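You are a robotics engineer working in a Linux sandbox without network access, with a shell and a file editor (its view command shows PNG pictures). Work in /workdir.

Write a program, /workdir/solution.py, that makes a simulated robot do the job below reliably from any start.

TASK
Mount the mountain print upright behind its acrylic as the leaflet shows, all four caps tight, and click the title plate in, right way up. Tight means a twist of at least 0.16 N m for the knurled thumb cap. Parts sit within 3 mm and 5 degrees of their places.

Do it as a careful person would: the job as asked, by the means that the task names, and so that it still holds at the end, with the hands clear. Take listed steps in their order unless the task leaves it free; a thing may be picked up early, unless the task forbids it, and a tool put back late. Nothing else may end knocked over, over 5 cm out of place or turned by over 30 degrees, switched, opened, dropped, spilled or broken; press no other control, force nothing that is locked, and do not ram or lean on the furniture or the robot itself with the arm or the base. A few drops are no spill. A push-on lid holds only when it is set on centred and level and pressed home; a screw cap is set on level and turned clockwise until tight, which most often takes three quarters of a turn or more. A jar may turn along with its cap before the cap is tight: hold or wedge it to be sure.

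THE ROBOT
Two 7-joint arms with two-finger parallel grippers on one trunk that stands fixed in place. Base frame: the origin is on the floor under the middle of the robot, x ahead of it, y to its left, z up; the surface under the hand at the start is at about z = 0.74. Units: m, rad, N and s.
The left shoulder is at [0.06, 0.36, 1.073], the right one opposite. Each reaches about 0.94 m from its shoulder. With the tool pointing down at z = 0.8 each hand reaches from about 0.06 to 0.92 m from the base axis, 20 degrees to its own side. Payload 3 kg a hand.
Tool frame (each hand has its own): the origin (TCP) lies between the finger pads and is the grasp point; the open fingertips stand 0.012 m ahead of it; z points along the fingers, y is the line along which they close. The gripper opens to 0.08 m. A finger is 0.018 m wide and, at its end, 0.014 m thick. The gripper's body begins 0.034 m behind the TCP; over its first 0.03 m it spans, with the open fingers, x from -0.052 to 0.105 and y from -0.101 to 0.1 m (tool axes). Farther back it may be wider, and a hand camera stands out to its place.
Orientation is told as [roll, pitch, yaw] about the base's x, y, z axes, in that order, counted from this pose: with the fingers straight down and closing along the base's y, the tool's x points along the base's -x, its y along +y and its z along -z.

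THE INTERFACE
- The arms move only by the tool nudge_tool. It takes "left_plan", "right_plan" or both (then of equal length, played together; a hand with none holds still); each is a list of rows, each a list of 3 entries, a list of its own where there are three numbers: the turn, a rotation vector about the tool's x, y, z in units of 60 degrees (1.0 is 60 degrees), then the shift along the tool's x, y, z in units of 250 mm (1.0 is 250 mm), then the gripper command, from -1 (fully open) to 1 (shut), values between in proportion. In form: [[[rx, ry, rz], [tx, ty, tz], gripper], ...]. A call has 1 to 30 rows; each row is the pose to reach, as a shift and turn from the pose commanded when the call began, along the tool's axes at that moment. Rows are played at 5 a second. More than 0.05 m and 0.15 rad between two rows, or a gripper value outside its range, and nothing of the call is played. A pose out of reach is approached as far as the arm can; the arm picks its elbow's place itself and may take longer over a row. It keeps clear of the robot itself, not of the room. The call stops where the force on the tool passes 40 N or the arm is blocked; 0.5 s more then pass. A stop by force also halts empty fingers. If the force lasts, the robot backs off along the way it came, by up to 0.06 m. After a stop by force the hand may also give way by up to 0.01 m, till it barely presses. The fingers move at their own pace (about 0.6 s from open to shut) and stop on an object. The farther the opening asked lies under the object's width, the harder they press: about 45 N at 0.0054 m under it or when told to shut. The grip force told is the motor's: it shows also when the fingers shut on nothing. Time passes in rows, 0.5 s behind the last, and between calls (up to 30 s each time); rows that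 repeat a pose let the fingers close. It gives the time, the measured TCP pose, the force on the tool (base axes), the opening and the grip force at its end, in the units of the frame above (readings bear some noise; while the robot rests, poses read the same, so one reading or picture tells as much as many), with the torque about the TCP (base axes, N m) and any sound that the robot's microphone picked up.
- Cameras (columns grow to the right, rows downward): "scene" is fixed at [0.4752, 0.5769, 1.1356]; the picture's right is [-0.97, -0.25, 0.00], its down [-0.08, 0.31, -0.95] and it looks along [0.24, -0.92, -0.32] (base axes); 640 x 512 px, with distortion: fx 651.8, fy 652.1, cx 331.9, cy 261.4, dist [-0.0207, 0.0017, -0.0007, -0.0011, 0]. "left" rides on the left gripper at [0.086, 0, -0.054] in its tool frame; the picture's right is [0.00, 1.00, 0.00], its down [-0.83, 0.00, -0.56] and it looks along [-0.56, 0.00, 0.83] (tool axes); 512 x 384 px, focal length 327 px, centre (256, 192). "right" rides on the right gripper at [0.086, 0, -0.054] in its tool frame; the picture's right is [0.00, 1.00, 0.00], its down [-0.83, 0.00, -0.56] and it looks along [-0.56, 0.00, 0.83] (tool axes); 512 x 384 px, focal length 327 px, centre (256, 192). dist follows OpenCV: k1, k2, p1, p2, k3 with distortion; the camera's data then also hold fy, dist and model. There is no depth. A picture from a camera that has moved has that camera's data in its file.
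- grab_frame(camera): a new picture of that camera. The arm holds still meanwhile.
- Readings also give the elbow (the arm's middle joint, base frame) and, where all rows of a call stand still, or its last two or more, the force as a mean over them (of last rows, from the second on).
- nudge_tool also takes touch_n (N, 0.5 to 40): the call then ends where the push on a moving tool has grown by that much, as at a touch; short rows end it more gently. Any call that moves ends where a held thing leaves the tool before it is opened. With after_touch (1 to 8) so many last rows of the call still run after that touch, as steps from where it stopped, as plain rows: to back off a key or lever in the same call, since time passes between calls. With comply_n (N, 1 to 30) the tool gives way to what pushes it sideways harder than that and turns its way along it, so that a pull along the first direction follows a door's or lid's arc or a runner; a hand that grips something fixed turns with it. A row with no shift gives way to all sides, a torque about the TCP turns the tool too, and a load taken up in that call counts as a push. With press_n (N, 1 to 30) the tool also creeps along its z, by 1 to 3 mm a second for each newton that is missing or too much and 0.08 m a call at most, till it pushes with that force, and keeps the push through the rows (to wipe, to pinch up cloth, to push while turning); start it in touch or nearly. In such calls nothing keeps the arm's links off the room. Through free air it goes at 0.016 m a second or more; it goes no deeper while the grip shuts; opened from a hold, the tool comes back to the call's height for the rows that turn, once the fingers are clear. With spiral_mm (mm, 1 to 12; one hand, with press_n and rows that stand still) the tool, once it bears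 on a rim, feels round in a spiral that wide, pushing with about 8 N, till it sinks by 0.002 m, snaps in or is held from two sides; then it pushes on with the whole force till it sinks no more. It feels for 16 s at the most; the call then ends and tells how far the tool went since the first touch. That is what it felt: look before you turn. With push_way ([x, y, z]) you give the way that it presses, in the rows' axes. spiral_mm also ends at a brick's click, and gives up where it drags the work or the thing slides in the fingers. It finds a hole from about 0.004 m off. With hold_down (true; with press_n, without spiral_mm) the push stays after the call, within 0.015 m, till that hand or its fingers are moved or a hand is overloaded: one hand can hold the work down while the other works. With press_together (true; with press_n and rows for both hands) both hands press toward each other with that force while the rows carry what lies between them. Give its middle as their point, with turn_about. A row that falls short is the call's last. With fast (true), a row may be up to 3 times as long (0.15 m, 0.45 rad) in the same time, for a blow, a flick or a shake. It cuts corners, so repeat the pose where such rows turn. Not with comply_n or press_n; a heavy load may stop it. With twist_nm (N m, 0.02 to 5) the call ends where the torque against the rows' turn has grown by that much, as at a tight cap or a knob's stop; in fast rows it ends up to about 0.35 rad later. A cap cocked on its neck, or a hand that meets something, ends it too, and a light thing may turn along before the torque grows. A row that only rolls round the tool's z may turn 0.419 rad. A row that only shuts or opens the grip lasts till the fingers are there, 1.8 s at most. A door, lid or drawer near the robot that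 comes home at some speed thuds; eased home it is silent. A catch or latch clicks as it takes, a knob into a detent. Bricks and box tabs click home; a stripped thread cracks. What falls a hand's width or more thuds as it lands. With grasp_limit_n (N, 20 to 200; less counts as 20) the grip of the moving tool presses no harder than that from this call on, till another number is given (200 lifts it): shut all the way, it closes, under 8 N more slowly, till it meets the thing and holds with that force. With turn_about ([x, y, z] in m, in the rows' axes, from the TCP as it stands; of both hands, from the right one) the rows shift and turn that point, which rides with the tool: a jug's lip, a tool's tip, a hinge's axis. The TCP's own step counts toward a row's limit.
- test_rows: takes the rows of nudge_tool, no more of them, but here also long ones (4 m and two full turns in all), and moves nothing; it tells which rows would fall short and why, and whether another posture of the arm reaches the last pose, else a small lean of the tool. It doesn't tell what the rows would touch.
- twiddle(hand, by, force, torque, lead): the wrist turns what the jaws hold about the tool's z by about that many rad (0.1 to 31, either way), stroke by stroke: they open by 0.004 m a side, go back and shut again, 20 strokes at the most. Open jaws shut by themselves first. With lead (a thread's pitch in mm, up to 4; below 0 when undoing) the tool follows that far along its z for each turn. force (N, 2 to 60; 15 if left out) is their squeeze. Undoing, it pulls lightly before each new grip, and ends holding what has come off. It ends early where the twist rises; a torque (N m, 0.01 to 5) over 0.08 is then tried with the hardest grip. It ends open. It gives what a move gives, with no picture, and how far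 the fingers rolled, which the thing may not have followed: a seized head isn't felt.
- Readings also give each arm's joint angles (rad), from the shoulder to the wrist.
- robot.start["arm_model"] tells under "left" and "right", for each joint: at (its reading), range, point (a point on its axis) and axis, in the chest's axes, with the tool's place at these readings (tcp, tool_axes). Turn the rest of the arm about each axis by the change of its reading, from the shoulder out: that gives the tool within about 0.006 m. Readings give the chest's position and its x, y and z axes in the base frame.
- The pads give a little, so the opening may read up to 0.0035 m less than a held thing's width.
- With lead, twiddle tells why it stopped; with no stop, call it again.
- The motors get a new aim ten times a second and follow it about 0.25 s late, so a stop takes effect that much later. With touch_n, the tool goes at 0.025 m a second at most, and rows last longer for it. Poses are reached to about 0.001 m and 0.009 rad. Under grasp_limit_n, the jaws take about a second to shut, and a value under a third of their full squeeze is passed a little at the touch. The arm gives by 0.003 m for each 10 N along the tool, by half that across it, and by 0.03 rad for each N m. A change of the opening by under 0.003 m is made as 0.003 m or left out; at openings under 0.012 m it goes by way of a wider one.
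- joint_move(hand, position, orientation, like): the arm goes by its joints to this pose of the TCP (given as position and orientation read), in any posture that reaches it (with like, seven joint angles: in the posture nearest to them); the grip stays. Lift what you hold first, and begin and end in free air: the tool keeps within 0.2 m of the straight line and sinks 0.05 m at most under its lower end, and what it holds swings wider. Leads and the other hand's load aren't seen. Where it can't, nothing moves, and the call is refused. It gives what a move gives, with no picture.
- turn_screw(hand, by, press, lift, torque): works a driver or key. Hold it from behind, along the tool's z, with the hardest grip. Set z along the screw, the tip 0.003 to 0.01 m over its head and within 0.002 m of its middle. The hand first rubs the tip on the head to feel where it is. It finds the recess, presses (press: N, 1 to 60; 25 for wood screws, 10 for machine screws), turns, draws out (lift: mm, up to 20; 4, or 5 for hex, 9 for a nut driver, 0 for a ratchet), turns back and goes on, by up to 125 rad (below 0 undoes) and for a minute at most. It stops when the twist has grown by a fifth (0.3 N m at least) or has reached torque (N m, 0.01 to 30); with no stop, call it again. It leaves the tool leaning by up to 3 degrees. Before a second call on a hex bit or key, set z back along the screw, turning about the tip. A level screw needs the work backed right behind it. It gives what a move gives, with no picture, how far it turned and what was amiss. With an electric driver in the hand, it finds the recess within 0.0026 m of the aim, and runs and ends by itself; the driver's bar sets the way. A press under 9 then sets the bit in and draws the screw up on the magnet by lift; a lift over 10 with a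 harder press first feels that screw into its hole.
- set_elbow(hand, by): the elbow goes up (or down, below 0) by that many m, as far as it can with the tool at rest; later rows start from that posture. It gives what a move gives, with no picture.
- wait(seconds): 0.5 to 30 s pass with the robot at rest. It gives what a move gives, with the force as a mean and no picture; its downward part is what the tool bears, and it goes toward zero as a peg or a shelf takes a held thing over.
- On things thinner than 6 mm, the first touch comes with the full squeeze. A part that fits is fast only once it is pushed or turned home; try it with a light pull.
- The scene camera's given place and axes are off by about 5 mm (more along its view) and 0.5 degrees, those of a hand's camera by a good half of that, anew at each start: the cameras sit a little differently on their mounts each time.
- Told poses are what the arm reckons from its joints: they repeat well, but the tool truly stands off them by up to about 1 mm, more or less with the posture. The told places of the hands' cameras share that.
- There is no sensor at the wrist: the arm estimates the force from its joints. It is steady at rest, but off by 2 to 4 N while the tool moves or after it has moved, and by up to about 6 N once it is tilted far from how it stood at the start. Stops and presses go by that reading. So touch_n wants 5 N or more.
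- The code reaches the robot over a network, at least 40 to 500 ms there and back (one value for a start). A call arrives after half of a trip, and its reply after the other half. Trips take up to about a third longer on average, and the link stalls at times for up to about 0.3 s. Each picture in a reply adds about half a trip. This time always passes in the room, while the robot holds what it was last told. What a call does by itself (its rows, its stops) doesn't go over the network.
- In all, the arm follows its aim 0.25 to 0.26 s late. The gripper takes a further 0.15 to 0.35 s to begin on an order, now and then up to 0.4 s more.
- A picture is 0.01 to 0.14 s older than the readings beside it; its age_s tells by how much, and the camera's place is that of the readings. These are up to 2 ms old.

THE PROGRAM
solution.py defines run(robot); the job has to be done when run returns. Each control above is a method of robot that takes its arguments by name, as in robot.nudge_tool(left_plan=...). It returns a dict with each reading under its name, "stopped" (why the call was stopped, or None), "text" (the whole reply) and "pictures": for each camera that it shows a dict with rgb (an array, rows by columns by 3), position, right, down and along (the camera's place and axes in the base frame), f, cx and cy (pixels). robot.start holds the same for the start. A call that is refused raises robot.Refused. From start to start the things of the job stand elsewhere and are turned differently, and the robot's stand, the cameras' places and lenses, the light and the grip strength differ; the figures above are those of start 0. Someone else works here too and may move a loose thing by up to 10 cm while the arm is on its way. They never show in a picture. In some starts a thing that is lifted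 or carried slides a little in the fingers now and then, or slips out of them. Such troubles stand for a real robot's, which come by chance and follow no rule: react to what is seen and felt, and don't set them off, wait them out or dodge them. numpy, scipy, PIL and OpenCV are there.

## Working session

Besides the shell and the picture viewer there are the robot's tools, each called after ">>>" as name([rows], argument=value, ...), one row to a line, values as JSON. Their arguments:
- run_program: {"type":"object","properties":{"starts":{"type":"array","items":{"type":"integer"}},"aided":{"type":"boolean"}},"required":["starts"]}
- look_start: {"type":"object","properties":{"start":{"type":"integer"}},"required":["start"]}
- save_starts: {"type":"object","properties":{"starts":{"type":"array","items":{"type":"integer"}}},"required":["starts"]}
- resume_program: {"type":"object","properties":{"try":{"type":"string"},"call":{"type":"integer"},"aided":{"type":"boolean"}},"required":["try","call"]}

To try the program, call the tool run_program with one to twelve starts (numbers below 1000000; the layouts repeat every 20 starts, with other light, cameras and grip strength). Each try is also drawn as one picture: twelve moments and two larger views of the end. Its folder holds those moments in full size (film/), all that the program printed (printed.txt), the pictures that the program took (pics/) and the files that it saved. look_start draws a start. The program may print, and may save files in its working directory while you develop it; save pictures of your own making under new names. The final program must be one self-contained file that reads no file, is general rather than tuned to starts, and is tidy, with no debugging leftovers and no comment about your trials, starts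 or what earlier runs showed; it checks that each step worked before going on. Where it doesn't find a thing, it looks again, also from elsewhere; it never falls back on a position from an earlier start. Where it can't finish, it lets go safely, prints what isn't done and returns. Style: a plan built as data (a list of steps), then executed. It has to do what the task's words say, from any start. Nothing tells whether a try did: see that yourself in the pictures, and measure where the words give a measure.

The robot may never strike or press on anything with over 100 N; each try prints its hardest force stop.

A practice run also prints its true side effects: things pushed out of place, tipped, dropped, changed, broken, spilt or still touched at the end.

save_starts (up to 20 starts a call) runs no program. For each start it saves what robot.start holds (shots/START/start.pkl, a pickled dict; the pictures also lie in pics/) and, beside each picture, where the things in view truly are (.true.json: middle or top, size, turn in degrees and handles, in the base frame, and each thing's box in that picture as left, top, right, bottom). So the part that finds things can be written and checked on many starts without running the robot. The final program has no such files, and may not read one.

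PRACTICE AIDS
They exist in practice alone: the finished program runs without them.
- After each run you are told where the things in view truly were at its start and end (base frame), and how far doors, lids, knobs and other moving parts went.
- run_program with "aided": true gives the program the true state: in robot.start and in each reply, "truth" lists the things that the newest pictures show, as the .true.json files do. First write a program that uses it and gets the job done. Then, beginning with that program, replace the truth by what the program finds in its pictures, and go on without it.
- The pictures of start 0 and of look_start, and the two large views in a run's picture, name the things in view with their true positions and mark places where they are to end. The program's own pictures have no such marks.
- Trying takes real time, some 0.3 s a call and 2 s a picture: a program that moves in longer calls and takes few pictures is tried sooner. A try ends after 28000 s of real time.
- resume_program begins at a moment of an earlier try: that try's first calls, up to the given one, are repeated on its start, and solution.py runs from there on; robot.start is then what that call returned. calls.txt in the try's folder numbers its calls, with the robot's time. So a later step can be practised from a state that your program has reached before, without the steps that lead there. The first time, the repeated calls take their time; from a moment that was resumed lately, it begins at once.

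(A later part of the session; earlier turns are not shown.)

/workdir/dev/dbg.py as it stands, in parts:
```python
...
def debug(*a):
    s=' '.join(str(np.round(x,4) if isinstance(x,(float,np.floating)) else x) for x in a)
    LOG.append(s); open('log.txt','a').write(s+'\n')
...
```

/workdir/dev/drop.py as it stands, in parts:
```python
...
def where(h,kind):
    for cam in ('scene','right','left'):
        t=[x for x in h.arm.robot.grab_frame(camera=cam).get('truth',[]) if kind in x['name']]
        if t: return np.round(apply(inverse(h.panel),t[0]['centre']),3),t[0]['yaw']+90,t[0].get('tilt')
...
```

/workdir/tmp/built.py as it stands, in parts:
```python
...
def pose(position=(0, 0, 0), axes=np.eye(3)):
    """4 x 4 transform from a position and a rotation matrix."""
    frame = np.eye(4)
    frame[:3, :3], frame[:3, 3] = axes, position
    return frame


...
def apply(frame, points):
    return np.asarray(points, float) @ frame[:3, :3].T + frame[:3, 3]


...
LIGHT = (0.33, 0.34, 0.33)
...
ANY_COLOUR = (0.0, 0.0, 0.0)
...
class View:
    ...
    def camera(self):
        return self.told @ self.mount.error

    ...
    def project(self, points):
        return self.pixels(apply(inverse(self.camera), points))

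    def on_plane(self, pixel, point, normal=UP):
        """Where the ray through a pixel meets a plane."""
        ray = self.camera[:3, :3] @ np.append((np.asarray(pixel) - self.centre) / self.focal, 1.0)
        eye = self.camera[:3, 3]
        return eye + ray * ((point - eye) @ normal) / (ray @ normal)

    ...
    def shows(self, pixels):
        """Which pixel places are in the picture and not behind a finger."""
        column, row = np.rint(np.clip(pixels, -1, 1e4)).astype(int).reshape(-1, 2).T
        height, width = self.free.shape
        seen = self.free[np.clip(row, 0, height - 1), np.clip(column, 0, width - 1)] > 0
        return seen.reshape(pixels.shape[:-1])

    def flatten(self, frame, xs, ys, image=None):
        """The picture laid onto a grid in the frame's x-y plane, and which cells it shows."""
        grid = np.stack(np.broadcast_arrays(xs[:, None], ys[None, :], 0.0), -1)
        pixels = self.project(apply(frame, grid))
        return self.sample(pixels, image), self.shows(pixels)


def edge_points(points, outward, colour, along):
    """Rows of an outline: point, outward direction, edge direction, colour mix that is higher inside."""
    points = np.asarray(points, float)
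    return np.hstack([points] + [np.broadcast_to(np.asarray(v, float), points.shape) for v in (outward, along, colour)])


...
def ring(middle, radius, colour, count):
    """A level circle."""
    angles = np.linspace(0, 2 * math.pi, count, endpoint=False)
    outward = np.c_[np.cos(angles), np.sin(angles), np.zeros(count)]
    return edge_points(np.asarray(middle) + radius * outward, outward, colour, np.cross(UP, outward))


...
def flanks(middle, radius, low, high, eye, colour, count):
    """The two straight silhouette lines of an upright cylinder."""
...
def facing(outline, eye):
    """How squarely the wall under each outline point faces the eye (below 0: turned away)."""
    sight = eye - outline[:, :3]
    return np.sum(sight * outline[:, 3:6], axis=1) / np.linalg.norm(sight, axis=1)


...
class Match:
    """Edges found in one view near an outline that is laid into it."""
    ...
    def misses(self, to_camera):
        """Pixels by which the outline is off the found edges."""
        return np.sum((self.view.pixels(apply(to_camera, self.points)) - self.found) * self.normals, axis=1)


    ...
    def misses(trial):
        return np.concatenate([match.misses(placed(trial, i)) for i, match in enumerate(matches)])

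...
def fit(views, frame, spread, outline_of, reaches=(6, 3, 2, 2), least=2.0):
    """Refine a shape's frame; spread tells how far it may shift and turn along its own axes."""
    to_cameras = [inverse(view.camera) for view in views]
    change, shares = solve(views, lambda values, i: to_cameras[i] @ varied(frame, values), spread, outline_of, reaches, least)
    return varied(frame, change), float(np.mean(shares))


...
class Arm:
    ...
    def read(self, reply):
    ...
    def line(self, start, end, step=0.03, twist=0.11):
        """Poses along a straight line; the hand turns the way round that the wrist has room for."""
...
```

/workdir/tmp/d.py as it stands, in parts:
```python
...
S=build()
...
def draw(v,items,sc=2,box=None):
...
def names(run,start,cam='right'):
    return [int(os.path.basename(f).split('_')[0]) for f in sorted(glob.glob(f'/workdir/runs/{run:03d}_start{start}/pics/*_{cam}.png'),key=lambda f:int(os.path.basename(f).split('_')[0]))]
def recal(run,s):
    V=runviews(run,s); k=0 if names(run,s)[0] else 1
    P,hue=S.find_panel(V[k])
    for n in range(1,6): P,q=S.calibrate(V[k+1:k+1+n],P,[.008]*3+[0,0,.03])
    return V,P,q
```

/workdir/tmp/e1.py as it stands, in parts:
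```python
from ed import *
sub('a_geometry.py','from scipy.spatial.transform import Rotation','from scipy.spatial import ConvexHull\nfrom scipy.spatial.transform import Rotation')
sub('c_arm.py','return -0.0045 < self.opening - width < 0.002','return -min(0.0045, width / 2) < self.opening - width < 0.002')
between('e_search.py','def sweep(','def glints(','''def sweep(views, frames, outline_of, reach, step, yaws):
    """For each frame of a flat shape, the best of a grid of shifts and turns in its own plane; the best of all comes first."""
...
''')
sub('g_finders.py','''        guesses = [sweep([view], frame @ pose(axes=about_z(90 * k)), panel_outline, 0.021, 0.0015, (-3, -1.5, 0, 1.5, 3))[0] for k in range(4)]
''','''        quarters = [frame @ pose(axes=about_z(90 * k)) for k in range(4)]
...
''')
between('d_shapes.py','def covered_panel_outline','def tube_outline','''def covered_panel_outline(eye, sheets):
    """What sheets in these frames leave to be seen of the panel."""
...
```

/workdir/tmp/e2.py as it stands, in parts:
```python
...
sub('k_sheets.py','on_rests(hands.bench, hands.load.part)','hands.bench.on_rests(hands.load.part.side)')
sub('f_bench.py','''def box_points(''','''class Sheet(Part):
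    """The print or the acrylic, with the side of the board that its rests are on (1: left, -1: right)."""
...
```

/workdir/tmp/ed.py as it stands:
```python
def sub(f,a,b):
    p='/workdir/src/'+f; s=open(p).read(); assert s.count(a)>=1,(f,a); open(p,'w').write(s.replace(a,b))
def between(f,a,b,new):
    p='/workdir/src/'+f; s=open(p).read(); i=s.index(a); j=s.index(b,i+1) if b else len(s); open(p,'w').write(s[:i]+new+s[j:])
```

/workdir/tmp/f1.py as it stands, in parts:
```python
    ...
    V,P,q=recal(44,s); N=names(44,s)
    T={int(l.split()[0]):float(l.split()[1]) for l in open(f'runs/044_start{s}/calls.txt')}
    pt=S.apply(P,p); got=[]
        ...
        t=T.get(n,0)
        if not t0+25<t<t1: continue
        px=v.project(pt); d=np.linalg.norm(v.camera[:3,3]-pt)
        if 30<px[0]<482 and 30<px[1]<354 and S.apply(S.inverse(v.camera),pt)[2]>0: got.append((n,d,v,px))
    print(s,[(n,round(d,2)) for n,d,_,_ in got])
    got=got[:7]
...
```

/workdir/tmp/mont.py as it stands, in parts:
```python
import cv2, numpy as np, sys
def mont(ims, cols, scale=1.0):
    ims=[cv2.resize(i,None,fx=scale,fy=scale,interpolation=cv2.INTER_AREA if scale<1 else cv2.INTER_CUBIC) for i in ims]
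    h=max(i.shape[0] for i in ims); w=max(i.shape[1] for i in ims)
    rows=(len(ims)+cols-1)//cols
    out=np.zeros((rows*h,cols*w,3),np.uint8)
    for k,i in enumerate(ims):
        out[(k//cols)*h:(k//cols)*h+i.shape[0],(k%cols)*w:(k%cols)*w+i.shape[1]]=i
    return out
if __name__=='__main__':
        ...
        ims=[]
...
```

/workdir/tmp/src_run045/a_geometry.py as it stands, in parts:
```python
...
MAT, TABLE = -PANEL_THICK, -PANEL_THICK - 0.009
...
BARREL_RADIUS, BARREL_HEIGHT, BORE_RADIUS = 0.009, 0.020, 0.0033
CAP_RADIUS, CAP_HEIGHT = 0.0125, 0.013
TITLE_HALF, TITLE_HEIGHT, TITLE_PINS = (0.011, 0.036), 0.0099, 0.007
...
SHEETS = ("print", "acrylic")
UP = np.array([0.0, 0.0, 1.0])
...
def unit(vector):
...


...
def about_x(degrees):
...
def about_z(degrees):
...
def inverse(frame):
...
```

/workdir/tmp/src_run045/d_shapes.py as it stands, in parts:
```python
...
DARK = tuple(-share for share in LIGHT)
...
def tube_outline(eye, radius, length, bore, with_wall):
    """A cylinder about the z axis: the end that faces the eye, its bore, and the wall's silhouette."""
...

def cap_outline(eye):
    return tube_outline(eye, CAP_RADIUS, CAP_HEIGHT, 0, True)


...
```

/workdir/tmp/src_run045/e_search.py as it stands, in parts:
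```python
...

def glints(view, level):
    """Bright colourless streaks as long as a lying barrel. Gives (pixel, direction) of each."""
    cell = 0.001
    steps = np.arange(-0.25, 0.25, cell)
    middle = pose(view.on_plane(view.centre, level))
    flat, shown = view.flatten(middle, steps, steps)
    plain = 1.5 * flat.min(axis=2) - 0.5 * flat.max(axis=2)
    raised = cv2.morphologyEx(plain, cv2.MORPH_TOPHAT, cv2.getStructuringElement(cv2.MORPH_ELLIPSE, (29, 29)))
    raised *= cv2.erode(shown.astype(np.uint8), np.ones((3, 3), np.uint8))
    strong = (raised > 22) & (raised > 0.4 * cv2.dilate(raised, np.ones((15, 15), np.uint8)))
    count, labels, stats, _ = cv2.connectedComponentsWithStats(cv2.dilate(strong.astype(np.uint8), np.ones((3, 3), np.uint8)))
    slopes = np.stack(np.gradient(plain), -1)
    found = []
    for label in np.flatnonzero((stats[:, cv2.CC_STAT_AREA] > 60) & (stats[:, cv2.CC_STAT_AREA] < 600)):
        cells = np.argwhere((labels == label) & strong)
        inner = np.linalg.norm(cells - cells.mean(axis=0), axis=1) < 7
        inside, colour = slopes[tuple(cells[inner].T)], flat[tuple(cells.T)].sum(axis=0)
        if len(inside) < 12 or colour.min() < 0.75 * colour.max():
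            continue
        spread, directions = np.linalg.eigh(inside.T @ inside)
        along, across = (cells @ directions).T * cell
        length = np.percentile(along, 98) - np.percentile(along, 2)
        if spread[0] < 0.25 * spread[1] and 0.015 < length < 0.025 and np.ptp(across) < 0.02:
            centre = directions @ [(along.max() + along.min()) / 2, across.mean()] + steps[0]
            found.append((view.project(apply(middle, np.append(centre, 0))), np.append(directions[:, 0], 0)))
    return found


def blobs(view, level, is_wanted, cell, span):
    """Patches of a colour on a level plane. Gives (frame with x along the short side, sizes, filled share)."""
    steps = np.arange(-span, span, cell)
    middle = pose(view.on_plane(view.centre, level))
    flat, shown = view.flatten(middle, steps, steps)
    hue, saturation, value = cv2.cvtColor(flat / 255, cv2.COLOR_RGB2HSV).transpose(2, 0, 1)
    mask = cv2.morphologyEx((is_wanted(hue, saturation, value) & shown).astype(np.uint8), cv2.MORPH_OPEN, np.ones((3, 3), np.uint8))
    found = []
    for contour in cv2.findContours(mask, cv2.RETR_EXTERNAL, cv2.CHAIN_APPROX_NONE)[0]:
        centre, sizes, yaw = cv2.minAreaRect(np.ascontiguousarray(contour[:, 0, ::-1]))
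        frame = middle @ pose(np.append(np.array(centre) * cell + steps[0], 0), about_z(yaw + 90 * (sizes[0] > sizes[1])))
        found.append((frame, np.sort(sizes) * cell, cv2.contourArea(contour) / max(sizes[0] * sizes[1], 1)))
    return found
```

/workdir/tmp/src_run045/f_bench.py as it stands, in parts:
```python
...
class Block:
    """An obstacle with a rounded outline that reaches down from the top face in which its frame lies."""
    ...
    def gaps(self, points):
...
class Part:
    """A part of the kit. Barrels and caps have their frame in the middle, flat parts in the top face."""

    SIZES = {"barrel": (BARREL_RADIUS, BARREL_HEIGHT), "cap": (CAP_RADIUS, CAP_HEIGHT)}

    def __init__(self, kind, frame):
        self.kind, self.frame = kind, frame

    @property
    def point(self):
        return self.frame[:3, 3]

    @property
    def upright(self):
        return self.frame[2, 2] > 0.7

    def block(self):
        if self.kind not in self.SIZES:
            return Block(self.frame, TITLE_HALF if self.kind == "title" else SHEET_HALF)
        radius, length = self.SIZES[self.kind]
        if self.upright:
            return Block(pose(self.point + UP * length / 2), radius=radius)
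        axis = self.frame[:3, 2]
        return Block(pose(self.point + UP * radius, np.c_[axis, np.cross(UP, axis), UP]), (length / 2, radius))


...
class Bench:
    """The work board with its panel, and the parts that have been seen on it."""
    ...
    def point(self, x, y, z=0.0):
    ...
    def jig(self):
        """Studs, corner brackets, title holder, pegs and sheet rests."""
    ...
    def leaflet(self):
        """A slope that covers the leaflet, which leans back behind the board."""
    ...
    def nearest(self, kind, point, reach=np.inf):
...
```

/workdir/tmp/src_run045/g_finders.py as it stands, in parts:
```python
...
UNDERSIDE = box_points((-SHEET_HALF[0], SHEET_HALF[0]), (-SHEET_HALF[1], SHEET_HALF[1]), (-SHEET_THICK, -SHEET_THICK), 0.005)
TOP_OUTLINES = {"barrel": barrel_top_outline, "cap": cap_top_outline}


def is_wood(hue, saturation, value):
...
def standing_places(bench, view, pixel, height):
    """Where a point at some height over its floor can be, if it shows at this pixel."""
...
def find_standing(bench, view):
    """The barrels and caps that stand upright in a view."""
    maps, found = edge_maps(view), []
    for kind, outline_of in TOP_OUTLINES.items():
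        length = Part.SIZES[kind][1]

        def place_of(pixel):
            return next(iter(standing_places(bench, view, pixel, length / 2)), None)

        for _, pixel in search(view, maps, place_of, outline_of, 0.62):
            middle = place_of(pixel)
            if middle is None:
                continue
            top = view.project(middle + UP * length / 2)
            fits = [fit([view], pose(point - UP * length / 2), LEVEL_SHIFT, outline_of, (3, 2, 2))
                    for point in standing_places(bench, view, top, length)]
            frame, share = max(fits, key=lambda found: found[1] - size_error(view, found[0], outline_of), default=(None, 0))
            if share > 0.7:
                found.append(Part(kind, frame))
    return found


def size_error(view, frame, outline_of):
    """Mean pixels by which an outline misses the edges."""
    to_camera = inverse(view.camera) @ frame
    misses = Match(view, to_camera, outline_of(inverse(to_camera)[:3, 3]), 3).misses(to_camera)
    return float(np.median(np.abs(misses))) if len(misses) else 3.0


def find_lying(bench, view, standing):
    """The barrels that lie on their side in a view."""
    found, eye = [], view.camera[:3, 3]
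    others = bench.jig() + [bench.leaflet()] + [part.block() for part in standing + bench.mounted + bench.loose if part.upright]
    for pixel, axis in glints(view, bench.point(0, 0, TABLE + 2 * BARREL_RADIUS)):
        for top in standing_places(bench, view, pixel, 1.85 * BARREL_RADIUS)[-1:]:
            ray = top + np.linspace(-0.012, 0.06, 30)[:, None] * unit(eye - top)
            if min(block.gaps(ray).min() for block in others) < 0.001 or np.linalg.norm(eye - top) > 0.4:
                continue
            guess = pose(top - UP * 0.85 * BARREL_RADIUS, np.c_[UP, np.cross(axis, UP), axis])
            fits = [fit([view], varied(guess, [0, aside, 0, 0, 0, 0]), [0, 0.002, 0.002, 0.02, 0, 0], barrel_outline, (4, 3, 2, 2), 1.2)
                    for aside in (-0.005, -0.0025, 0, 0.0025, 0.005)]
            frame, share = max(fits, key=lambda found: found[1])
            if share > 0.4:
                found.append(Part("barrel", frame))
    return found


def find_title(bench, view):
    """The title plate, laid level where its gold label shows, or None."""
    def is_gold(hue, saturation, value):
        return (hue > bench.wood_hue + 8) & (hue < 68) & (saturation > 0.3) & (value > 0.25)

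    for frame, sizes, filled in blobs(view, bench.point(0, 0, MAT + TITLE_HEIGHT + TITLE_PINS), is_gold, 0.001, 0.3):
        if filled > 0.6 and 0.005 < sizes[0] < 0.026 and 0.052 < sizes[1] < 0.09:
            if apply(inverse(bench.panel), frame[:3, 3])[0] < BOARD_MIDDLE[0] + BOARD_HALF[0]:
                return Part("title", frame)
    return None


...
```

View /workdir/tmp/a.png

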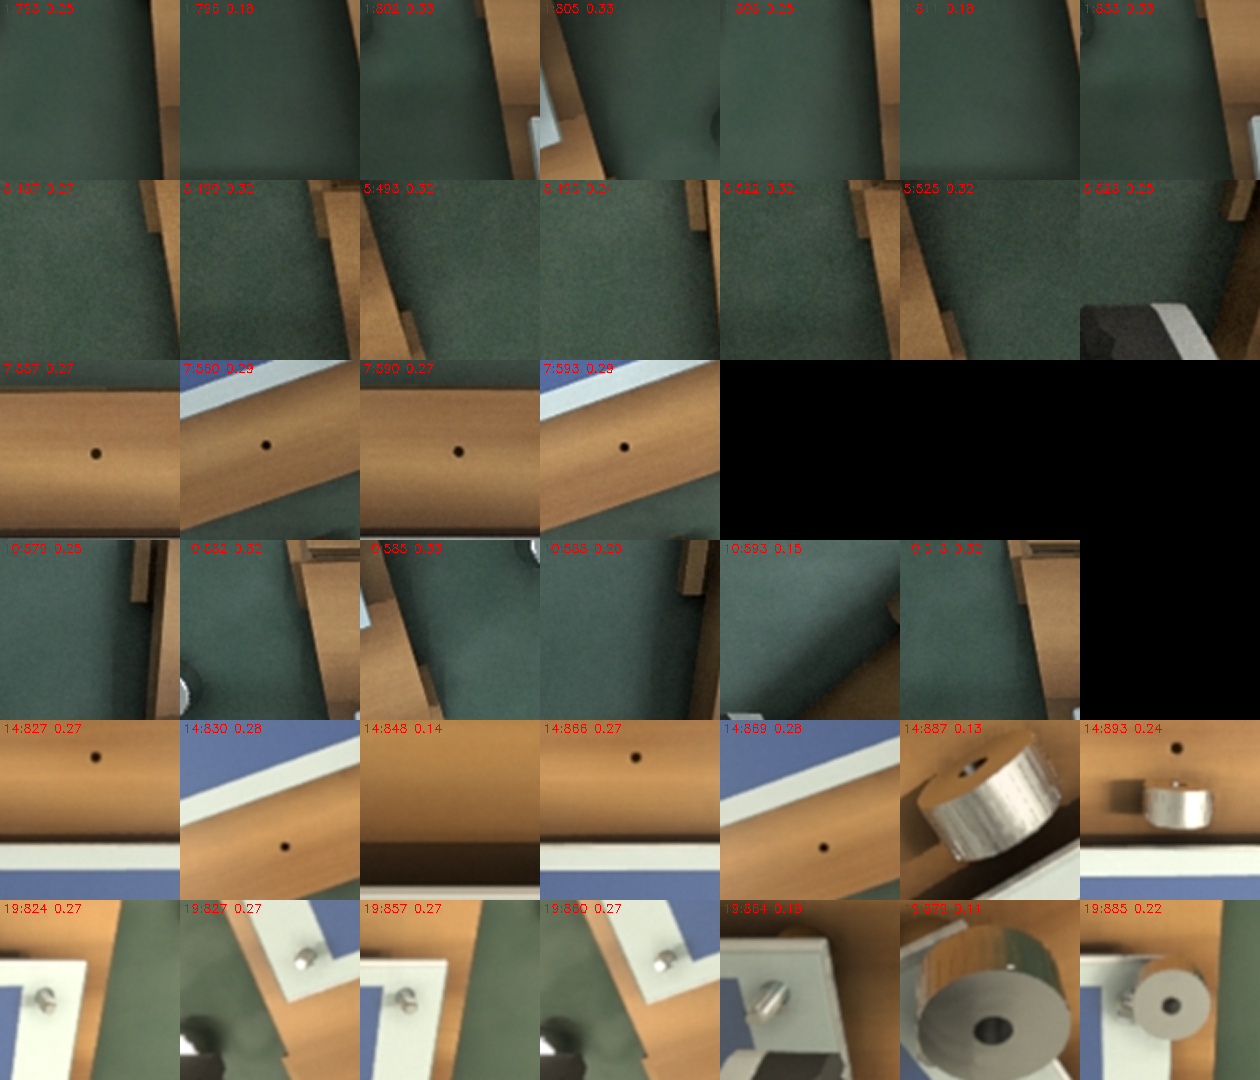

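```bash
cd /workdir && export PYTHONPATH=$PYTHONPATH:tmp && cat runs/044_start5/pics/487_right.json | head -c 600; echo; grep -c grab_frame runs/044_start5/calls.txt; ls runs/044_start5/pics/*.png | wc -l; grep grab_frame runs/044_start5/calls.txt | head -3;  grep grab_frame runs/044_start5/calls.txt | tail -2; ls runs/044_start5/pics | sort -n | tail -2
python3 - <<'EOF'
s=open('tmp/f1.py').read()
s=s.replace("T={int(l.split()[0]):float(l.split()[1]) for l in open(f'runs/044_start{s}/calls.txt')}","""G=[float(l.split()[1]) for l in open(f'runs/044_start{s}/calls.txt') if 'grab_frame' in l]
    A=sorted(int(os.path.basename(f).split('_')[0]) for f in glob.glob(f'runs/044_start{s}/pics/*.png'))[3:]
    T=dict(zip(A,G))""")
s=s.replace("t0+25<t<t1","t0+58<t<t1+60").replace("print(s,[(n,round(d,2)) for n,d,_,_ in got])","print(s,[n for n,d,_,_ in got])")
open('tmp/f1.py','w').write(s)
EOF
python3 tmp/f1.py
```

```text
{"position": [0.5901, -0.3872, 0.997], "right": [-0.0015, 1.0, 0.0006], "down": [0.9253, 0.0012, 0.3792], "along": [0.3792, 0.0011, -0.9253], "f": 326.8, "cx": 256.0, "cy": 192.0, "age_s": 0.039}
148
151
5 10.8 s grab_frame
8 16.9 s grab_frame
11 21.8 s grab_frame
737 1359.2 s grab_frame
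741 1367.5 s grab_frame
799_right.json
799_right.png
1 [875, 886, 904, 907, 910, 914, 923]
5 [556, 586, 589, 608, 614, 617, 620, 623, 627, 650, 653, 656, 659, 662, 684, 687, 696, 707, 710, 714, 743, 746, 749, 752, 792]
7 [630, 659, 662]
10 [652, 655, 659, 688, 691]
14 [907, 910, 913, 944, 955, 958, 961, 965, 969, 984, 990, 993, 996, 999, 1003, 1007, 1011, 1019, 1037, 1040, 1055, 1063, 1079, 1082, 1105, 1121, 1124, 1147, 1167, 1170, 1174]
19 [891, 909, 923, 926, 954, 957, 970, 973, 1011, 1014, 1040, 1046, 1049, 1052, 1093, 1101]
```

View /workdir/tmp/a.png

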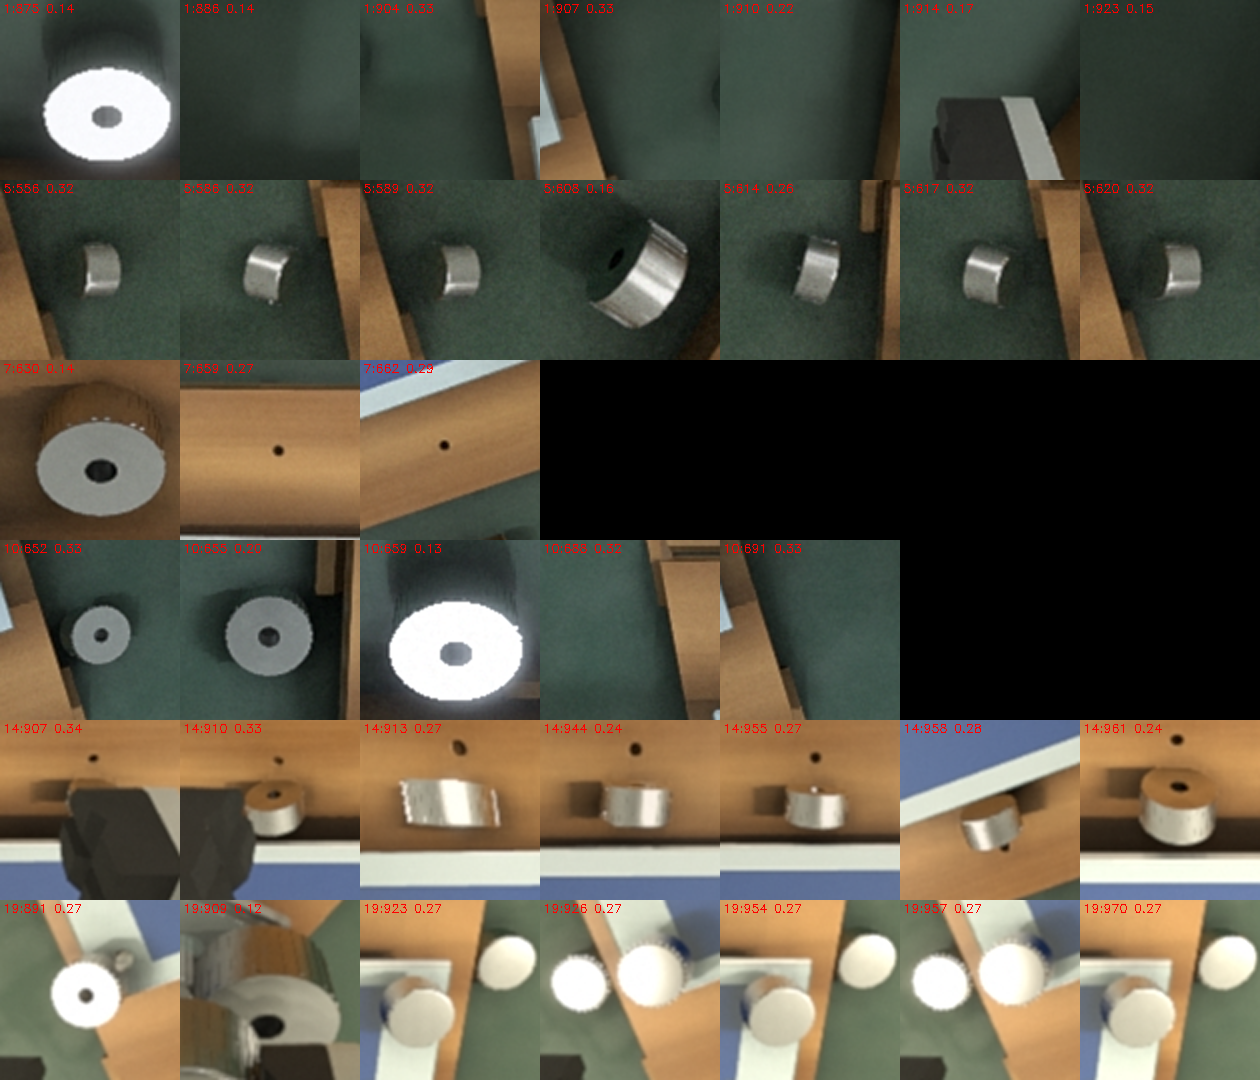

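```bash
cd /workdir && export PYTHONPATH=$PYTHONPATH:tmp && cat > tmp/f2.py <<'EOF'
from d import *
import math
def bright_patches(view, level):
    cell = 0.001
    steps = np.arange(-0.25, 0.25, cell)
    middle = S.pose(view.on_plane(view.centre, level))
    flat, shown = view.flatten(middle, steps, steps)
    plain = 1.5 * flat.min(axis=2) - 0.5 * flat.max(axis=2)
    raised = cv2.morphologyEx(plain, cv2.MORPH_TOPHAT, cv2.getStructuringElement(cv2.MORPH_ELLIPSE, (29, 29)))
    raised *= cv2.erode(shown.astype(np.uint8), np.ones((3, 3), np.uint8))
    strong = (raised > 22) & (raised > 0.4 * cv2.dilate(raised, np.ones((15, 15), np.uint8)))
    return middle,flat,raised,strong
cases=[(5,(-0.076,-0.143,-0.005),[556,586,608,614,623,627,650,656,696,714]),(14,(-0.066,0.024,0.012),[893,913,944,955,958,961,965,969,999,1003])]
ims=[]
for s,p,ids in cases:
    V,P,q=recal(44,s); N=names(44,s); pt=S.apply(P,p)
    for n in ids:
        v=V[N.index(n)]
        m,flat,raised,strong=bright_patches(v,S.apply(P,[0,0,S.TABLE+0.018]))
        c=np.rint((v.on_plane(v.project(pt+[0,0,0.01]),m[:3,3])-m[:3,3])[:2]*1000+250).astype(int)
        c=np.clip(c,30,470); sl=np.s_[c[0]-30:c[0]+30,c[1]-30:c[1]+30]
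        a=flat[sl][:,:,::-1].astype(np.uint8); b=np.dstack([np.clip(raised[sl],0,255).astype(np.uint8)]*3); b[...,2]=np.where(strong[sl],255,b[...,2])
        im=cv2.resize(np.hstack([a,b]),None,fx=2,fy=2); cv2.putText(im,f'{s}:{n}',(3,12),0,0.4,(0,255,255),1); ims.append(im)
cv2.imwrite('tmp/a.png',mont(ims,5,1))
EOF
python3 tmp/f2.py
```

```text
(no output)
```

View /workdir/tmp/a.png

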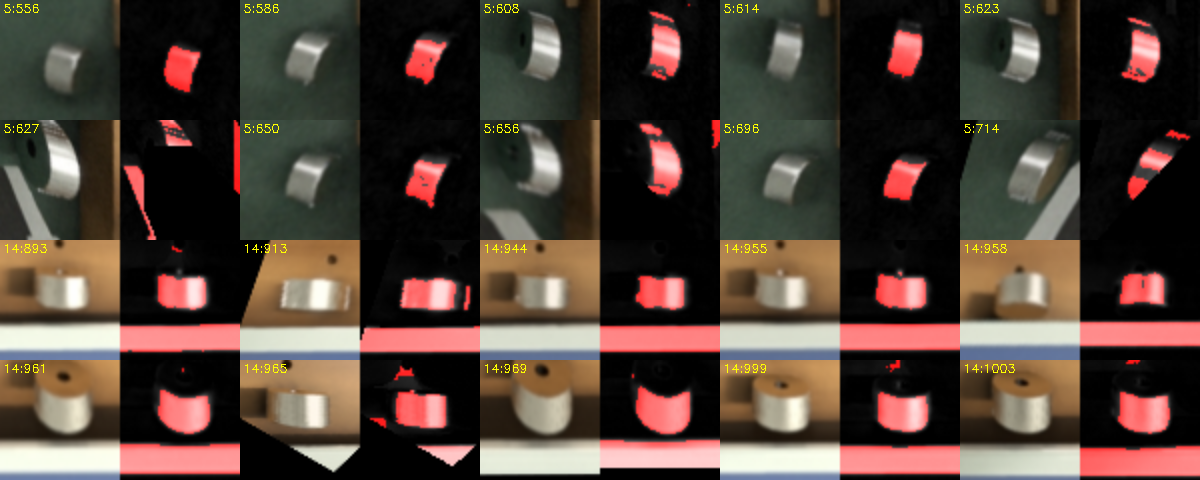

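```bash
cd /workdir && export PYTHONPATH=$PYTHONPATH:tmp && python3 - <<'EOF'
from ed import *
sub('d_shapes.py','''def cap_outline(eye):
    return tube_outline(eye, CAP_RADIUS, CAP_HEIGHT, 0, True)
''','''def cap_bore_outline(eye):
    return ring(UP * CAP_HEIGHT / 2, CAP_BORE_RADIUS, DARK, 16)


def lying_cap_outline(eye):
    """The bright upper wall of a cap that lies with its x axis up; its faces only mirror the floor."""
    wall = ring(np.zeros(3), CAP_RADIUS, LIGHT, 36)
    wall = wall[(wall[:, 3] > 0.3) & (facing(wall, eye) > 0.25)]
    rims = [edge_points(wall[:, :3] + end * CAP_HEIGHT / 2, end, LIGHT, wall[:, 6:9]) for end in (UP, -UP)]
    return np.vstack(rims + [flanks(np.zeros(2), CAP_RADIUS, -0.4 * CAP_HEIGHT, 0.4 * CAP_HEIGHT, eye, ANY_COLOUR, 4)])
''')
sub('a_geometry.py','CAP_RADIUS, CAP_HEIGHT = 0.0125, 0.013','CAP_RADIUS, CAP_HEIGHT, CAP_BORE_RADIUS = 0.0125, 0.013, 0.003')
between('e_search.py','def glints(view, level):','def blobs(','''def glints(view, level):
    """Small bright colourless patches on a level plane. Gives the points of each, and the slopes of brightness there."""
    cell = 0.001
    steps = np.arange(-0.25, 0.25, cell)
    middle = pose(view.on_plane(view.centre, level))
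    flat, shown = view.flatten(middle, steps, steps)
    plain = 1.5 * flat.min(axis=2) - 0.5 * flat.max(axis=2)
    raised = cv2.morphologyEx(plain, cv2.MORPH_TOPHAT, cv2.getStructuringElement(cv2.MORPH_ELLIPSE, (29, 29)))
    raised *= cv2.erode(shown.astype(np.uint8), np.ones((3, 3), np.uint8))
    strong = (raised > 22) & (raised > 0.4 * cv2.dilate(raised, np.ones((15, 15), np.uint8)))
    _, labels, stats, _ = cv2.connectedComponentsWithStats(cv2.dilate(strong.astype(np.uint8), np.ones((3, 3), np.uint8)))
    slopes = np.stack(np.gradient(plain), -1)
    found = []
    for label in np.flatnonzero((stats[:, cv2.CC_STAT_AREA] > 60) & (stats[:, cv2.CC_STAT_AREA] < 600)):
        patch = (labels == label) & strong
        colour = flat[patch].sum(axis=0)
        if colour.min() >= 0.75 * colour.max():
            found.append((apply(middle, np.pad(steps[np.argwhere(patch)], ((0, 0), (0, 1)))), slopes[patch]))
    return found


def streak(points, slopes):
    """The middle and the direction of a glint that is a streak as long as a barrel, or None."""
    inside = slopes[np.linalg.norm(points - points.mean(axis=0), axis=1) < 0.007]
    if len(inside) < 12:
        return None
    spread, directions = np.linalg.eigh(inside.T @ inside)
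    along, across = (points[:, :2] @ directions).T
    length = np.percentile(along, 98) - np.percentile(along, 2)
    if spread[0] < 0.25 * spread[1] and 0.015 < length < 0.025 and np.ptp(across) < 0.02:
        middle = directions @ [(along.max() + along.min()) / 2, across.mean()]
        return np.append(middle, points[0, 2]), np.append(directions[:, 0], 0)
    return None


''')
sub('f_bench.py','''    @property
    def upright(self):
        return self.frame[2, 2] > 0.7
''','''    @property
    def standing(self):
        return abs(self.frame[2, 2]) > 0.7

    @property
    def upright(self):
        return self.frame[2, 2] > 0.7
''')
sub('f_bench.py','''        if self.upright:
            return Block(pose(self.point + UP * length / 2), radius=radius)
        axis = self.frame[:3, 2]
''','''        if self.standing:
            return Block(pose(self.point + UP * length / 2), radius=radius)
        axis = unit(self.frame[:3, 2] * [1, 1, 0])
''')
sub('f_bench.py','''"""A part of the kit. Barrels and caps have their frame in the middle, flat parts in the top face."""''',
'''"""A part of the kit. Flat parts have their frame in the top face, the others in the middle; a cap's z is its closed end."""''')
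sub('g_finders.py','''TOP_OUTLINES = {"barrel": barrel_top_outline, "cap": cap_top_outline}
''','''TOP_OUTLINES = {"barrel": barrel_top_outline, "cap": cap_top_outline}
LYING_OUTLINES = {"barrel": barrel_outline, "cap": lying_cap_outline}
''')
sub('g_finders.py','''    """The barrels and caps that stand upright in a view."""''','''    """The barrels and caps that stand on one of their ends in a view."""''')
sub('g_finders.py','''            if share > 0.7:
                found.append(Part(kind, frame))
    return found
''','''            if share > 0.7:
                upside_down = kind == "cap" and shows_bore(view, frame)
                found.append(Part(kind, frame @ pose(axes=about_x(180 * upside_down))))
    return found


def shows_bore(view, frame):
    """Whether a standing cap has its bore at the top."""
    return fit([view], frame, [0.0005, 0.0005, 0, 0, 0, 0], cap_bore_outline, (3, 2))[1] > 0.6
''')
between('g_finders.py','def find_lying(bench, view, standing):','def find_title(','''def lying_guesses(bench, view, kind, others):
    """For each glint that is clear of other blocks, frames in which a lying part may have caused it."""
    radius, eye = Part.SIZES[kind][0], view.camera[:3, 3]
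    for points, slopes in glints(view, bench.point(0, 0, TABLE + 2 * radius)):
        if kind == "cap":
            middle, axes, asides = points.mean(axis=0), [about_z(yaw)[:, 0] for yaw in range(0, 180, 15)], (0,)
        elif line := streak(points, slopes):
            middle, axes, asides = line[0], [line[1]], (-0.005, -0.0025, 0, 0.0025, 0.005)
        else:
            continue
        for top in standing_places(bench, view, view.project(middle), 1.85 * radius)[-1:]:
            ray = top + np.linspace(-0.012, 0.06, 30)[:, None] * unit(eye - top)
            if min(block.gaps(ray).min() for block in others) >= 0.001 and np.linalg.norm(eye - top) <= 0.4:
                yield [pose(top - UP * 0.85 * radius + aside * np.cross(axis, UP), np.c_[UP, np.cross(axis, UP), axis])
                       for axis in axes for aside in asides]


def find_lying(bench, view, standing):
    """The barrels that lie on their side in a view or, once the sheets are on, the caps that do."""
    kind, least = ("cap", 0.6) if any(part.kind in SHEETS for part in bench.mounted) else ("barrel", 0.4)
    parts = [part for part in standing + bench.mounted + bench.loose if part.standing or part.kind != kind]
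    found = []
    for guesses in lying_guesses(bench, view, kind, bench.jig() + [bench.leaflet()] + [part.block() for part in parts]):
        fits = [fit([view], guess, [0, 0.002, 0.002, 0.1 if kind == "cap" else 0.02, 0, 0], LYING_OUTLINES[kind], (4, 3, 2, 2), 1.2)
                for guess in guesses]
        frame, share = max(fits, key=lambda result: result[1])
        debug('   lying', kind, apply(inverse(bench.panel), frame[:3, 3]), round(share, 2))
        known = bench.nearest(kind, frame[:3, 3], 0.06)
        end_for_end = known is not None and known.frame[:3, 2] @ frame[:3, 2] < -0.5
        if share > least:
            found.append(Part(kind, frame @ pose(axes=about_x(180 * end_for_end))))
    return found


''')
EOF
cat > tmp/f3.py <<'EOF'
from d import *
import time
L=[]; S.debug=lambda *a:L.append(a)
cases=[(5,(-0.076,-0.143,-0.005),-17,550),(14,(-0.066,0.024,0.012),101,885)]
for s,p,yaw,first in cases:
    V,P,q=recal(44,s); N=names(44,s); pt=S.apply(P,p)
    b=S.Bench(P,30); b.mounted=[S.Part('acrylic',b.frame(*S.SHEET_SEAT,0.026))]+[S.Part('barrel',b.frame(*st,0.01)) for st in S.STUDS]
    for v,n in zip(V,N):
        px=v.project(pt)
        if n<first or not v.shows(px[None])[0] or S.apply(S.inverse(v.camera),pt)[2]<0: continue
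        L.clear(); t=time.time(); st=S.find_standing(b,v); t1=time.time(); f=S.find_lying(b,v,st)
        print(s,n,round(np.linalg.norm(v.camera[:3,3]-pt),2),[(((x.point-pt)*1000).round().tolist(),round(np.degrees(np.arctan2(x.frame[1,2],x.frame[0,2])))%180) for x in f],[float(a[-1]) for a in L],round(time.time()-t1,2))
EOF
python3 tmp/f3.py
```

```text
5 550 0.24 [([1.0, -0.0, -1.0], 73)] [0.3, 0.84, 0.34, 0.28] 0.21
5 553 0.32 [([1.0, 1.0, -1.0], 72)] [0.36, 0.92, 0.32, 0.36, 0.49, 0.32] 0.27
5 556 0.32 [([1.0, 1.0, -1.0], 70)] [0.28, 0.73, 0.3, 0.26, 0.33, 0.29, 0.35, 0.32] 0.36
5 559 0.27 [] [0.54] 0.09
5 586 0.32 [([0.0, 1.0, -1.0], 71)] [0.37, 0.82, 0.37, 0.36, 0.49, 0.31] 0.28
5 589 0.32 [([0.0, 1.0, -1.0], 69)] [0.35, 0.73, 0.22, 0.27, 0.4, 0.26, 0.34, 0.27] 0.35
5 608 0.16 [] [0.36, 0.25, 0.21, 0.57, 0.26, 0.48] 0.27
5 614 0.26 [([-1.0, 1.0, -1.0], 74)] [0.25, 0.2, 0.23, 0.24, 0.58, 0.31, 0.93, 0.35, 0.46, 0.36] 0.43
5 617 0.32 [([1.0, 1.0, -1.0], 72)] [0.38, 0.36, 0.88, 0.53, 0.26, 0.43] 0.28
5 620 0.32 [([1.0, 1.0, -1.0], 68)] [0.28, 0.74, 0.29, 0.28, 0.35, 0.34, 0.45, 0.39] 0.36
5 623 0.21 [([-1.0, 1.0, -1.0], 74)] [0.51, 0.32, 1.0, 0.5] 0.2
5 650 0.32 [([1.0, 1.0, -1.0], 73)] [0.37, 0.93, 0.4, 0.33, 0.47, 0.32] 0.29
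5 653 0.32 [([1.0, 1.0, -1.0], 71)] [0.36, 0.25, 0.66, 0.26, 0.38, 0.28, 0.25, 0.26] 0.36
5 656 0.37 [([-4.0, 1.0, -1.0], 77)] [0.41, 0.86] 0.13
5 659 0.3 [([-1.0, -1.0, -1.0], 73)] [0.39, 0.86] 0.13
5 662 0.33 [([-1.0, 2.0, -1.0], 73), ([83.0, 160.0, 43.0], 3)] [0.37, 0.27, 0.49, 0.89, 0.51, 0.68] 0.28
5 684 0.39 [([-2.0, 3.0, -1.0], 75)] [0.38, 0.43, 0.34, 0.39, 0.42, 0.93] 0.29
5 696 0.29 [([0.0, 1.0, -1.0], 71)] [0.82, 0.32, 0.48, 0.39] 0.22
5 707 0.32 [([1.0, 1.0, -1.0], 73)] [0.28, 0.91, 0.33, 0.42, 0.26] 0.25
5 710 0.32 [([1.0, 1.0, -1.0], 70)] [0.24, 0.8, 0.28, 0.22, 0.36, 0.28, 0.33, 0.36] 0.36
5 714 0.28 [([2.0, 2.0, -1.0], 74)] [0.33, 0.35, 0.22, 0.24, 0.42, 0.34, 0.48, 0.89, 0.36] 0.4
5 722 0.25 [] [0.41, 0.32, 0.25, 0.19, 0.52] 0.24
5 743 0.3 [([0.0, 2.0, -1.0], 74)] [0.58, 0.86, 0.34, 0.29, 0.44] 0.25
5 746 0.32 [([0.0, 2.0, -1.0], 72)] [0.31, 0.8, 0.35, 0.43, 0.33] 0.25
5 749 0.32 [([1.0, 1.0, -1.0], 72)] [0.27, 0.79, 0.27, 0.37, 0.3, 0.4, 0.27] 0.32
5 752 0.28 [([2.0, 2.0, -1.0], 75)] [0.4, 0.33, 0.22, 0.23, 0.45, 0.95] 0.29
5 760 0.25 [] [0.35, 0.38, 0.18, 0.41, 0.44] 0.24
5 792 0.26 [([1.0, 2.0, -1.0], 73)] [0.26, 0.24, 0.33, 0.85, 0.27, 0.32, 0.46] 0.37
14 887 0.13 [([-5.0, 2.0, 0.0], 175)] [0.26, 0.34, 0.25, 0.68, 0.37, 0.18, 0.16, 0.25, 0.16, 0.24, 0.32, 0.29] 0.54
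14 893 0.24 [([-5.0, 2.0, 0.0], 179)] [0.84, 0.2, 0.25, 0.24, 0.42, 0.58, 0.38] 0.36
14 895 0.27 [([-4.0, 2.0, 0.0], 178)] [0.25, 0.74, 0.27, 0.27, 0.42, 0.39, 0.41] 0.33
14 898 0.28 [([-4.0, 2.0, 0.0], 176)] [0.29, 0.2, 0.78, 0.28, 0.22, 0.34, 0.18] 0.33
14 910 0.33 [([-4.0, 3.0, 0.0], 171)] [0.37, 0.36, 0.68, 0.27, 0.58, 0.31, 0.45, 0.6] 0.36
14 913 0.27 [([-3.0, 2.0, 0.0], 176)] [0.85, 0.23, 0.22, 0.17, 0.29, 0.32, 0.37, 0.23, 0.3, 0.28] 0.46
14 927 0.41 [([-6.0, 5.0, 0.0], 2)] [0.33, 0.3, 0.47, 0.69] 0.2
14 944 0.24 [([-4.0, 2.0, 0.0], 179)] [0.12, 0.11, 0.71, 0.23, 0.25, 0.44] 0.3
14 955 0.27 [([-4.0, 2.0, 0.0], 177)] [0.24, 0.82, 0.25, 0.27, 0.42, 0.38] 0.29
14 958 0.28 [([-5.0, 2.0, 0.0], 176)] [0.34, 0.24, 0.83, 0.31, 0.24, 0.34] 0.29
14 961 0.24 [] [0.41, 0.16, 0.58] 0.16
14 965 0.15 [([-5.0, 0.0, 0.0], 175)] [0.19, 0.19, 0.64] 0.16
14 969 0.2 [] [0.17, 0.38, 0.57] 0.17
14 973 0.2 [] [0.24, 0.19, 0.22, 0.38] 0.21
14 984 0.13 [] [0.24, 0.1, 0.14, 0.12, 0.16] 0.25
14 990 0.25 [([-4.0, 2.0, 0.0], 0)] [0.18, 0.82, 0.27, 0.26, 0.39, 0.44, 0.38] 0.33
14 993 0.27 [([-5.0, 1.0, 0.0], 177)] [0.23, 0.24, 0.82, 0.32, 0.29, 0.42, 0.44] 0.34
14 996 0.28 [([-4.0, 2.0, 0.0], 177)] [0.2, 0.83, 0.32, 0.28, 0.32] 0.27
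14 999 0.2 [([-5.0, 1.0, 0.0], 177)] [0.17, 0.67, 0.45, 0.48, 0.5, 0.35, 0.24, 0.38] 0.37
14 1003 0.17 [] [0.57, 0.33, 0.33] 0.17
14 1007 0.15 [] [0.25, 0.24, 0.23, 0.22, 0.36, 0.19, 0.19, 0.08] 0.36
14 1011 0.16 [] [0.2, 0.24, 0.15] 0.17
14 1019 0.14 [] [0.07, 0.11, 0.19] 0.16
14 1037 0.27 [([-4.0, 2.0, 0.0], 179)] [0.28, 0.83, 0.29, 0.25, 0.45, 0.44, 0.34] 0.35
14 1040 0.28 [([-4.0, 2.0, 0.0], 175)] [0.18, 0.83, 0.28, 0.25, 0.32] 0.26
14 1063 0.14 [] [0.07, 0.05, 0.11, 0.32, 0.19] 0.26
14 1079 0.27 [([-2.0, 3.0, 0.0], 170)] [0.38, 0.28, 0.25, 0.18, 0.26, 0.84, 0.29, 0.28, 0.29, 0.42, 0.46, 0.44] 0.52
14 1082 0.28 [([-2.0, 3.0, 0.0], 171)] [0.29, 0.24, 0.75, 0.4, 0.29, 0.21, 0.35, 0.14] 0.38
14 1105 0.14 [] [0.07, 0.06, 0.16, 0.12] 0.22
14 1121 0.27 [([1.0, 2.0, 0.0], 4)] [0.27, 0.74, 0.28, 0.27, 0.36, 0.44] 0.3
14 1124 0.28 [([1.0, 3.0, 0.0], 2)] [0.21, 0.82, 0.34, 0.29, 0.28, 0.34, 0.16] 0.35
14 1147 0.13 [] [0.08] 0.1
14 1167 0.21 [([1.0, 2.0, 0.0], 3)] [0.66, 0.33, 0.21, 0.5, 0.2, 0.39] 0.29
14 1170 0.15 [] [0.2, 0.28, 0.41, 0.24, 0.09] 0.25
14 1174 0.16 [([2.0, 2.0, 0.0], 6)] [0.12, 0.19, 0.67, 0.27, 0.17, 0.17, 0.26] 0.33
```

```bash
cd /workdir && export PYTHONPATH=$PYTHONPATH:tmp && cat > tmp/f4.py <<'EOF'
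from d import *
cases=[(5,(-0.076,-0.143,-0.006),73,[608,623,614,589]),(14,(-0.070,0.026,0.012),177,[887,961,965,969,999,1003,1174,944])]
ims=[]
for s,p,yaw,ids in cases:
    V,P,q=recal(44,s); N=names(44,s); pt=S.apply(P,p)
    for n in ids:
        v=V[N.index(n)]; ax=S.about_z(yaw)[:,0]
        g=S.pose(pt,np.c_[S.UP,np.cross(ax,S.UP),ax])
        f,sh=S.fit([v],g,[0,.003,.003,.1,0,0],S.lying_cap_outline,(8,4,3,2,2),1.2)
        f2,sh2=S.fit([v],g,[0.001,.003,.003,.1,0.1,0],S.lying_cap_outline,(8,4,3,2,2),1.2)
        tc=S.inverse(v.camera)@f2; m=S.Match(v,tc,S.lying_cap_outline(S.inverse(tc)[:3,3]),2,1.2)
        print(s,n,round(sh,2),round(sh2,2),np.round(m.misses(tc),1).tolist())
        ims.append(cv2.resize(draw(v,[(f2,S.lying_cap_outline)],4,42),(300,300)))
cv2.imwrite('tmp/a.png',mont(ims,4,1))
EOF
python3 tmp/f4.py
```

```text
5 608 0.94 0.97 [-0.1, 0.3, 0.4, 0.7, 0.6, -0.1, -0.3, 0.0, 0.1, -0.1, -0.1, -0.2, -0.2, 0.3, 0.1, -0.0, -0.8, 0.4, -0.1, -0.2, -0.0, -0.1, -0.1, -0.1, -0.2, 0.8, 0.1, 0.7, -0.4, -0.2, 0.3, 0.2]
5 623 0.91 0.91 [0.3, -0.3, 0.2, 1.1, 1.1, 0.8, -0.3, 0.0, 0.0, -0.1, 0.0, -0.0, 0.0, 0.0, -0.1, -0.0, 0.4, 0.2, -0.9, 0.7, 0.3, -0.1, 0.0, -0.0, -0.3, 0.0, 0.0, 0.1, 0.0, -0.1, -0.2, -0.1, -0.1, -0.0]
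5 614 0.9 0.91 [-0.2, -0.1, 0.1, 0.4, -0.1, -0.3, 0.5, 0.3, 0.2, -0.2, -0.2, -0.6, -0.4, -0.1, -0.1, -0.2, -0.1, -0.1, -0.1, 0.1, 0.0, -0.1, -0.2, -0.1, -0.0, -0.0, 0.0, 0.5, -0.1, -0.1, 0.6, 1.1, -1.2, -1.7]
5 589 0.7 0.84 [-0.1, -0.1, 0.0, -0.0, -0.3, -0.5, -0.6, -0.6, -1.0, -0.5, -0.1, -0.1, 0.0, 0.2, -0.2, -0.4, -0.4, -0.2, -0.2, -0.2, -0.0, -0.3, 0.6, 0.4, 0.2, -0.2, 0.0, -0.5, 1.4, -0.6, -0.1, 0.2, 0.2, 0.6]
14 887 0.61 0.79 [0.5, -0.0, -0.4, -0.4, 0.0, -0.0, 0.4, 0.4, -0.2, 0.1, 0.0, -0.2, -0.4, -0.3, 0.1, -0.3, -0.2, 0.0, -0.0, 0.4, 0.6, -0.0, -0.1, -0.1, -0.7, 1.2, -0.2, -0.2, 0.2, -0.4, -1.6, 1.6, -1.0]
14 961 0.59 0.82 [-0.1, -0.1, 0.1, -0.0, -0.1, -0.3, -0.0, 0.2, -0.1, 0.1, -0.3, -0.3, -0.0, -0.2, 0.1, -0.0, 0.4, -0.1, 0.2, 0.4, 0.0, -0.1, -0.3, 0.0, -0.5, -0.2, 0.2, -0.6, 0.5]
14 965 0.78 0.62 [-0.2, -0.1, -0.0, 0.4, 0.9, 1.0, 0.7, 1.3, -1.4, -0.1, 0.1, 0.0, -0.2, -0.3, -0.1, 0.1, 0.1, -0.1, -0.2, -0.3, -0.1, -0.2, 0.3, -0.3, -0.1, 0.5, 1.6, 1.6, -1.1, 0.1]
14 969 0.55 0.85 [0.1, 0.1, -0.1, -0.1, -0.1, -0.5, -0.3, -0.1, -0.0, 0.1, -0.1, -0.0, -0.0, -0.0, -0.2, -0.2, 0.1, 0.1, -0.0, 0.1, 0.1, 0.0, 0.0, -0.2, -0.8, -0.6, -1.0, -0.5, -0.1, -0.1, 0.8, -1.3]
14 999 0.71 0.86 [-0.0, -0.1, -0.1, -0.1, -0.0, -0.1, -0.5, -0.5, -0.1, 0.1, -0.0, 0.0, -0.1, -0.1, -0.2, -0.1, -0.0, 0.1, -0.0, 0.9, 0.3, 0.0, 0.1, 0.0, -0.1, -0.1, -0.4, 0.1, -0.1, -0.0, 1.2, 1.7, -0.7, -0.7]
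14 1003 0.54 0.79 [0.0, -0.0, -0.1, -0.0, -0.1, -0.5, -0.0, 0.0, -0.0, -0.3, -0.1, -0.0, -0.1, -0.0, -0.3, -0.2, 1.0, 0.5, 0.5, 0.1, 0.0, -0.1, -0.2, 1.4, 0.2, -0.2, 0.0, 0.5, 1.0, 1.2, -0.6]
14 1174 0.33 0.36 [-1.7, 0.8, 2.2, 0.4, 1.4, 0.2, -0.1, 0.0, -0.8, -2.2, -1.6, -0.6, 0.0, 0.5, 0.2, 2.0, -1.0, 0.8, -0.3, 2.1, 0.5, 1.7, 0.1, -0.5]
14 944 0.7 0.68 [-0.4, -0.0, 0.0, 0.1, 0.0, -0.5, 1.3, 0.1, 0.0, -0.1, -0.8, -0.9, 0.2, 0.1, 0.0, -0.2, -0.0, 0.2, 0.8, 0.3, -0.0, -0.3, -0.9, -0.7, -0.3, 0.2, 0.0, 0.6, 1.0, -0.5, 0.1, -0.8, -1.9]
```

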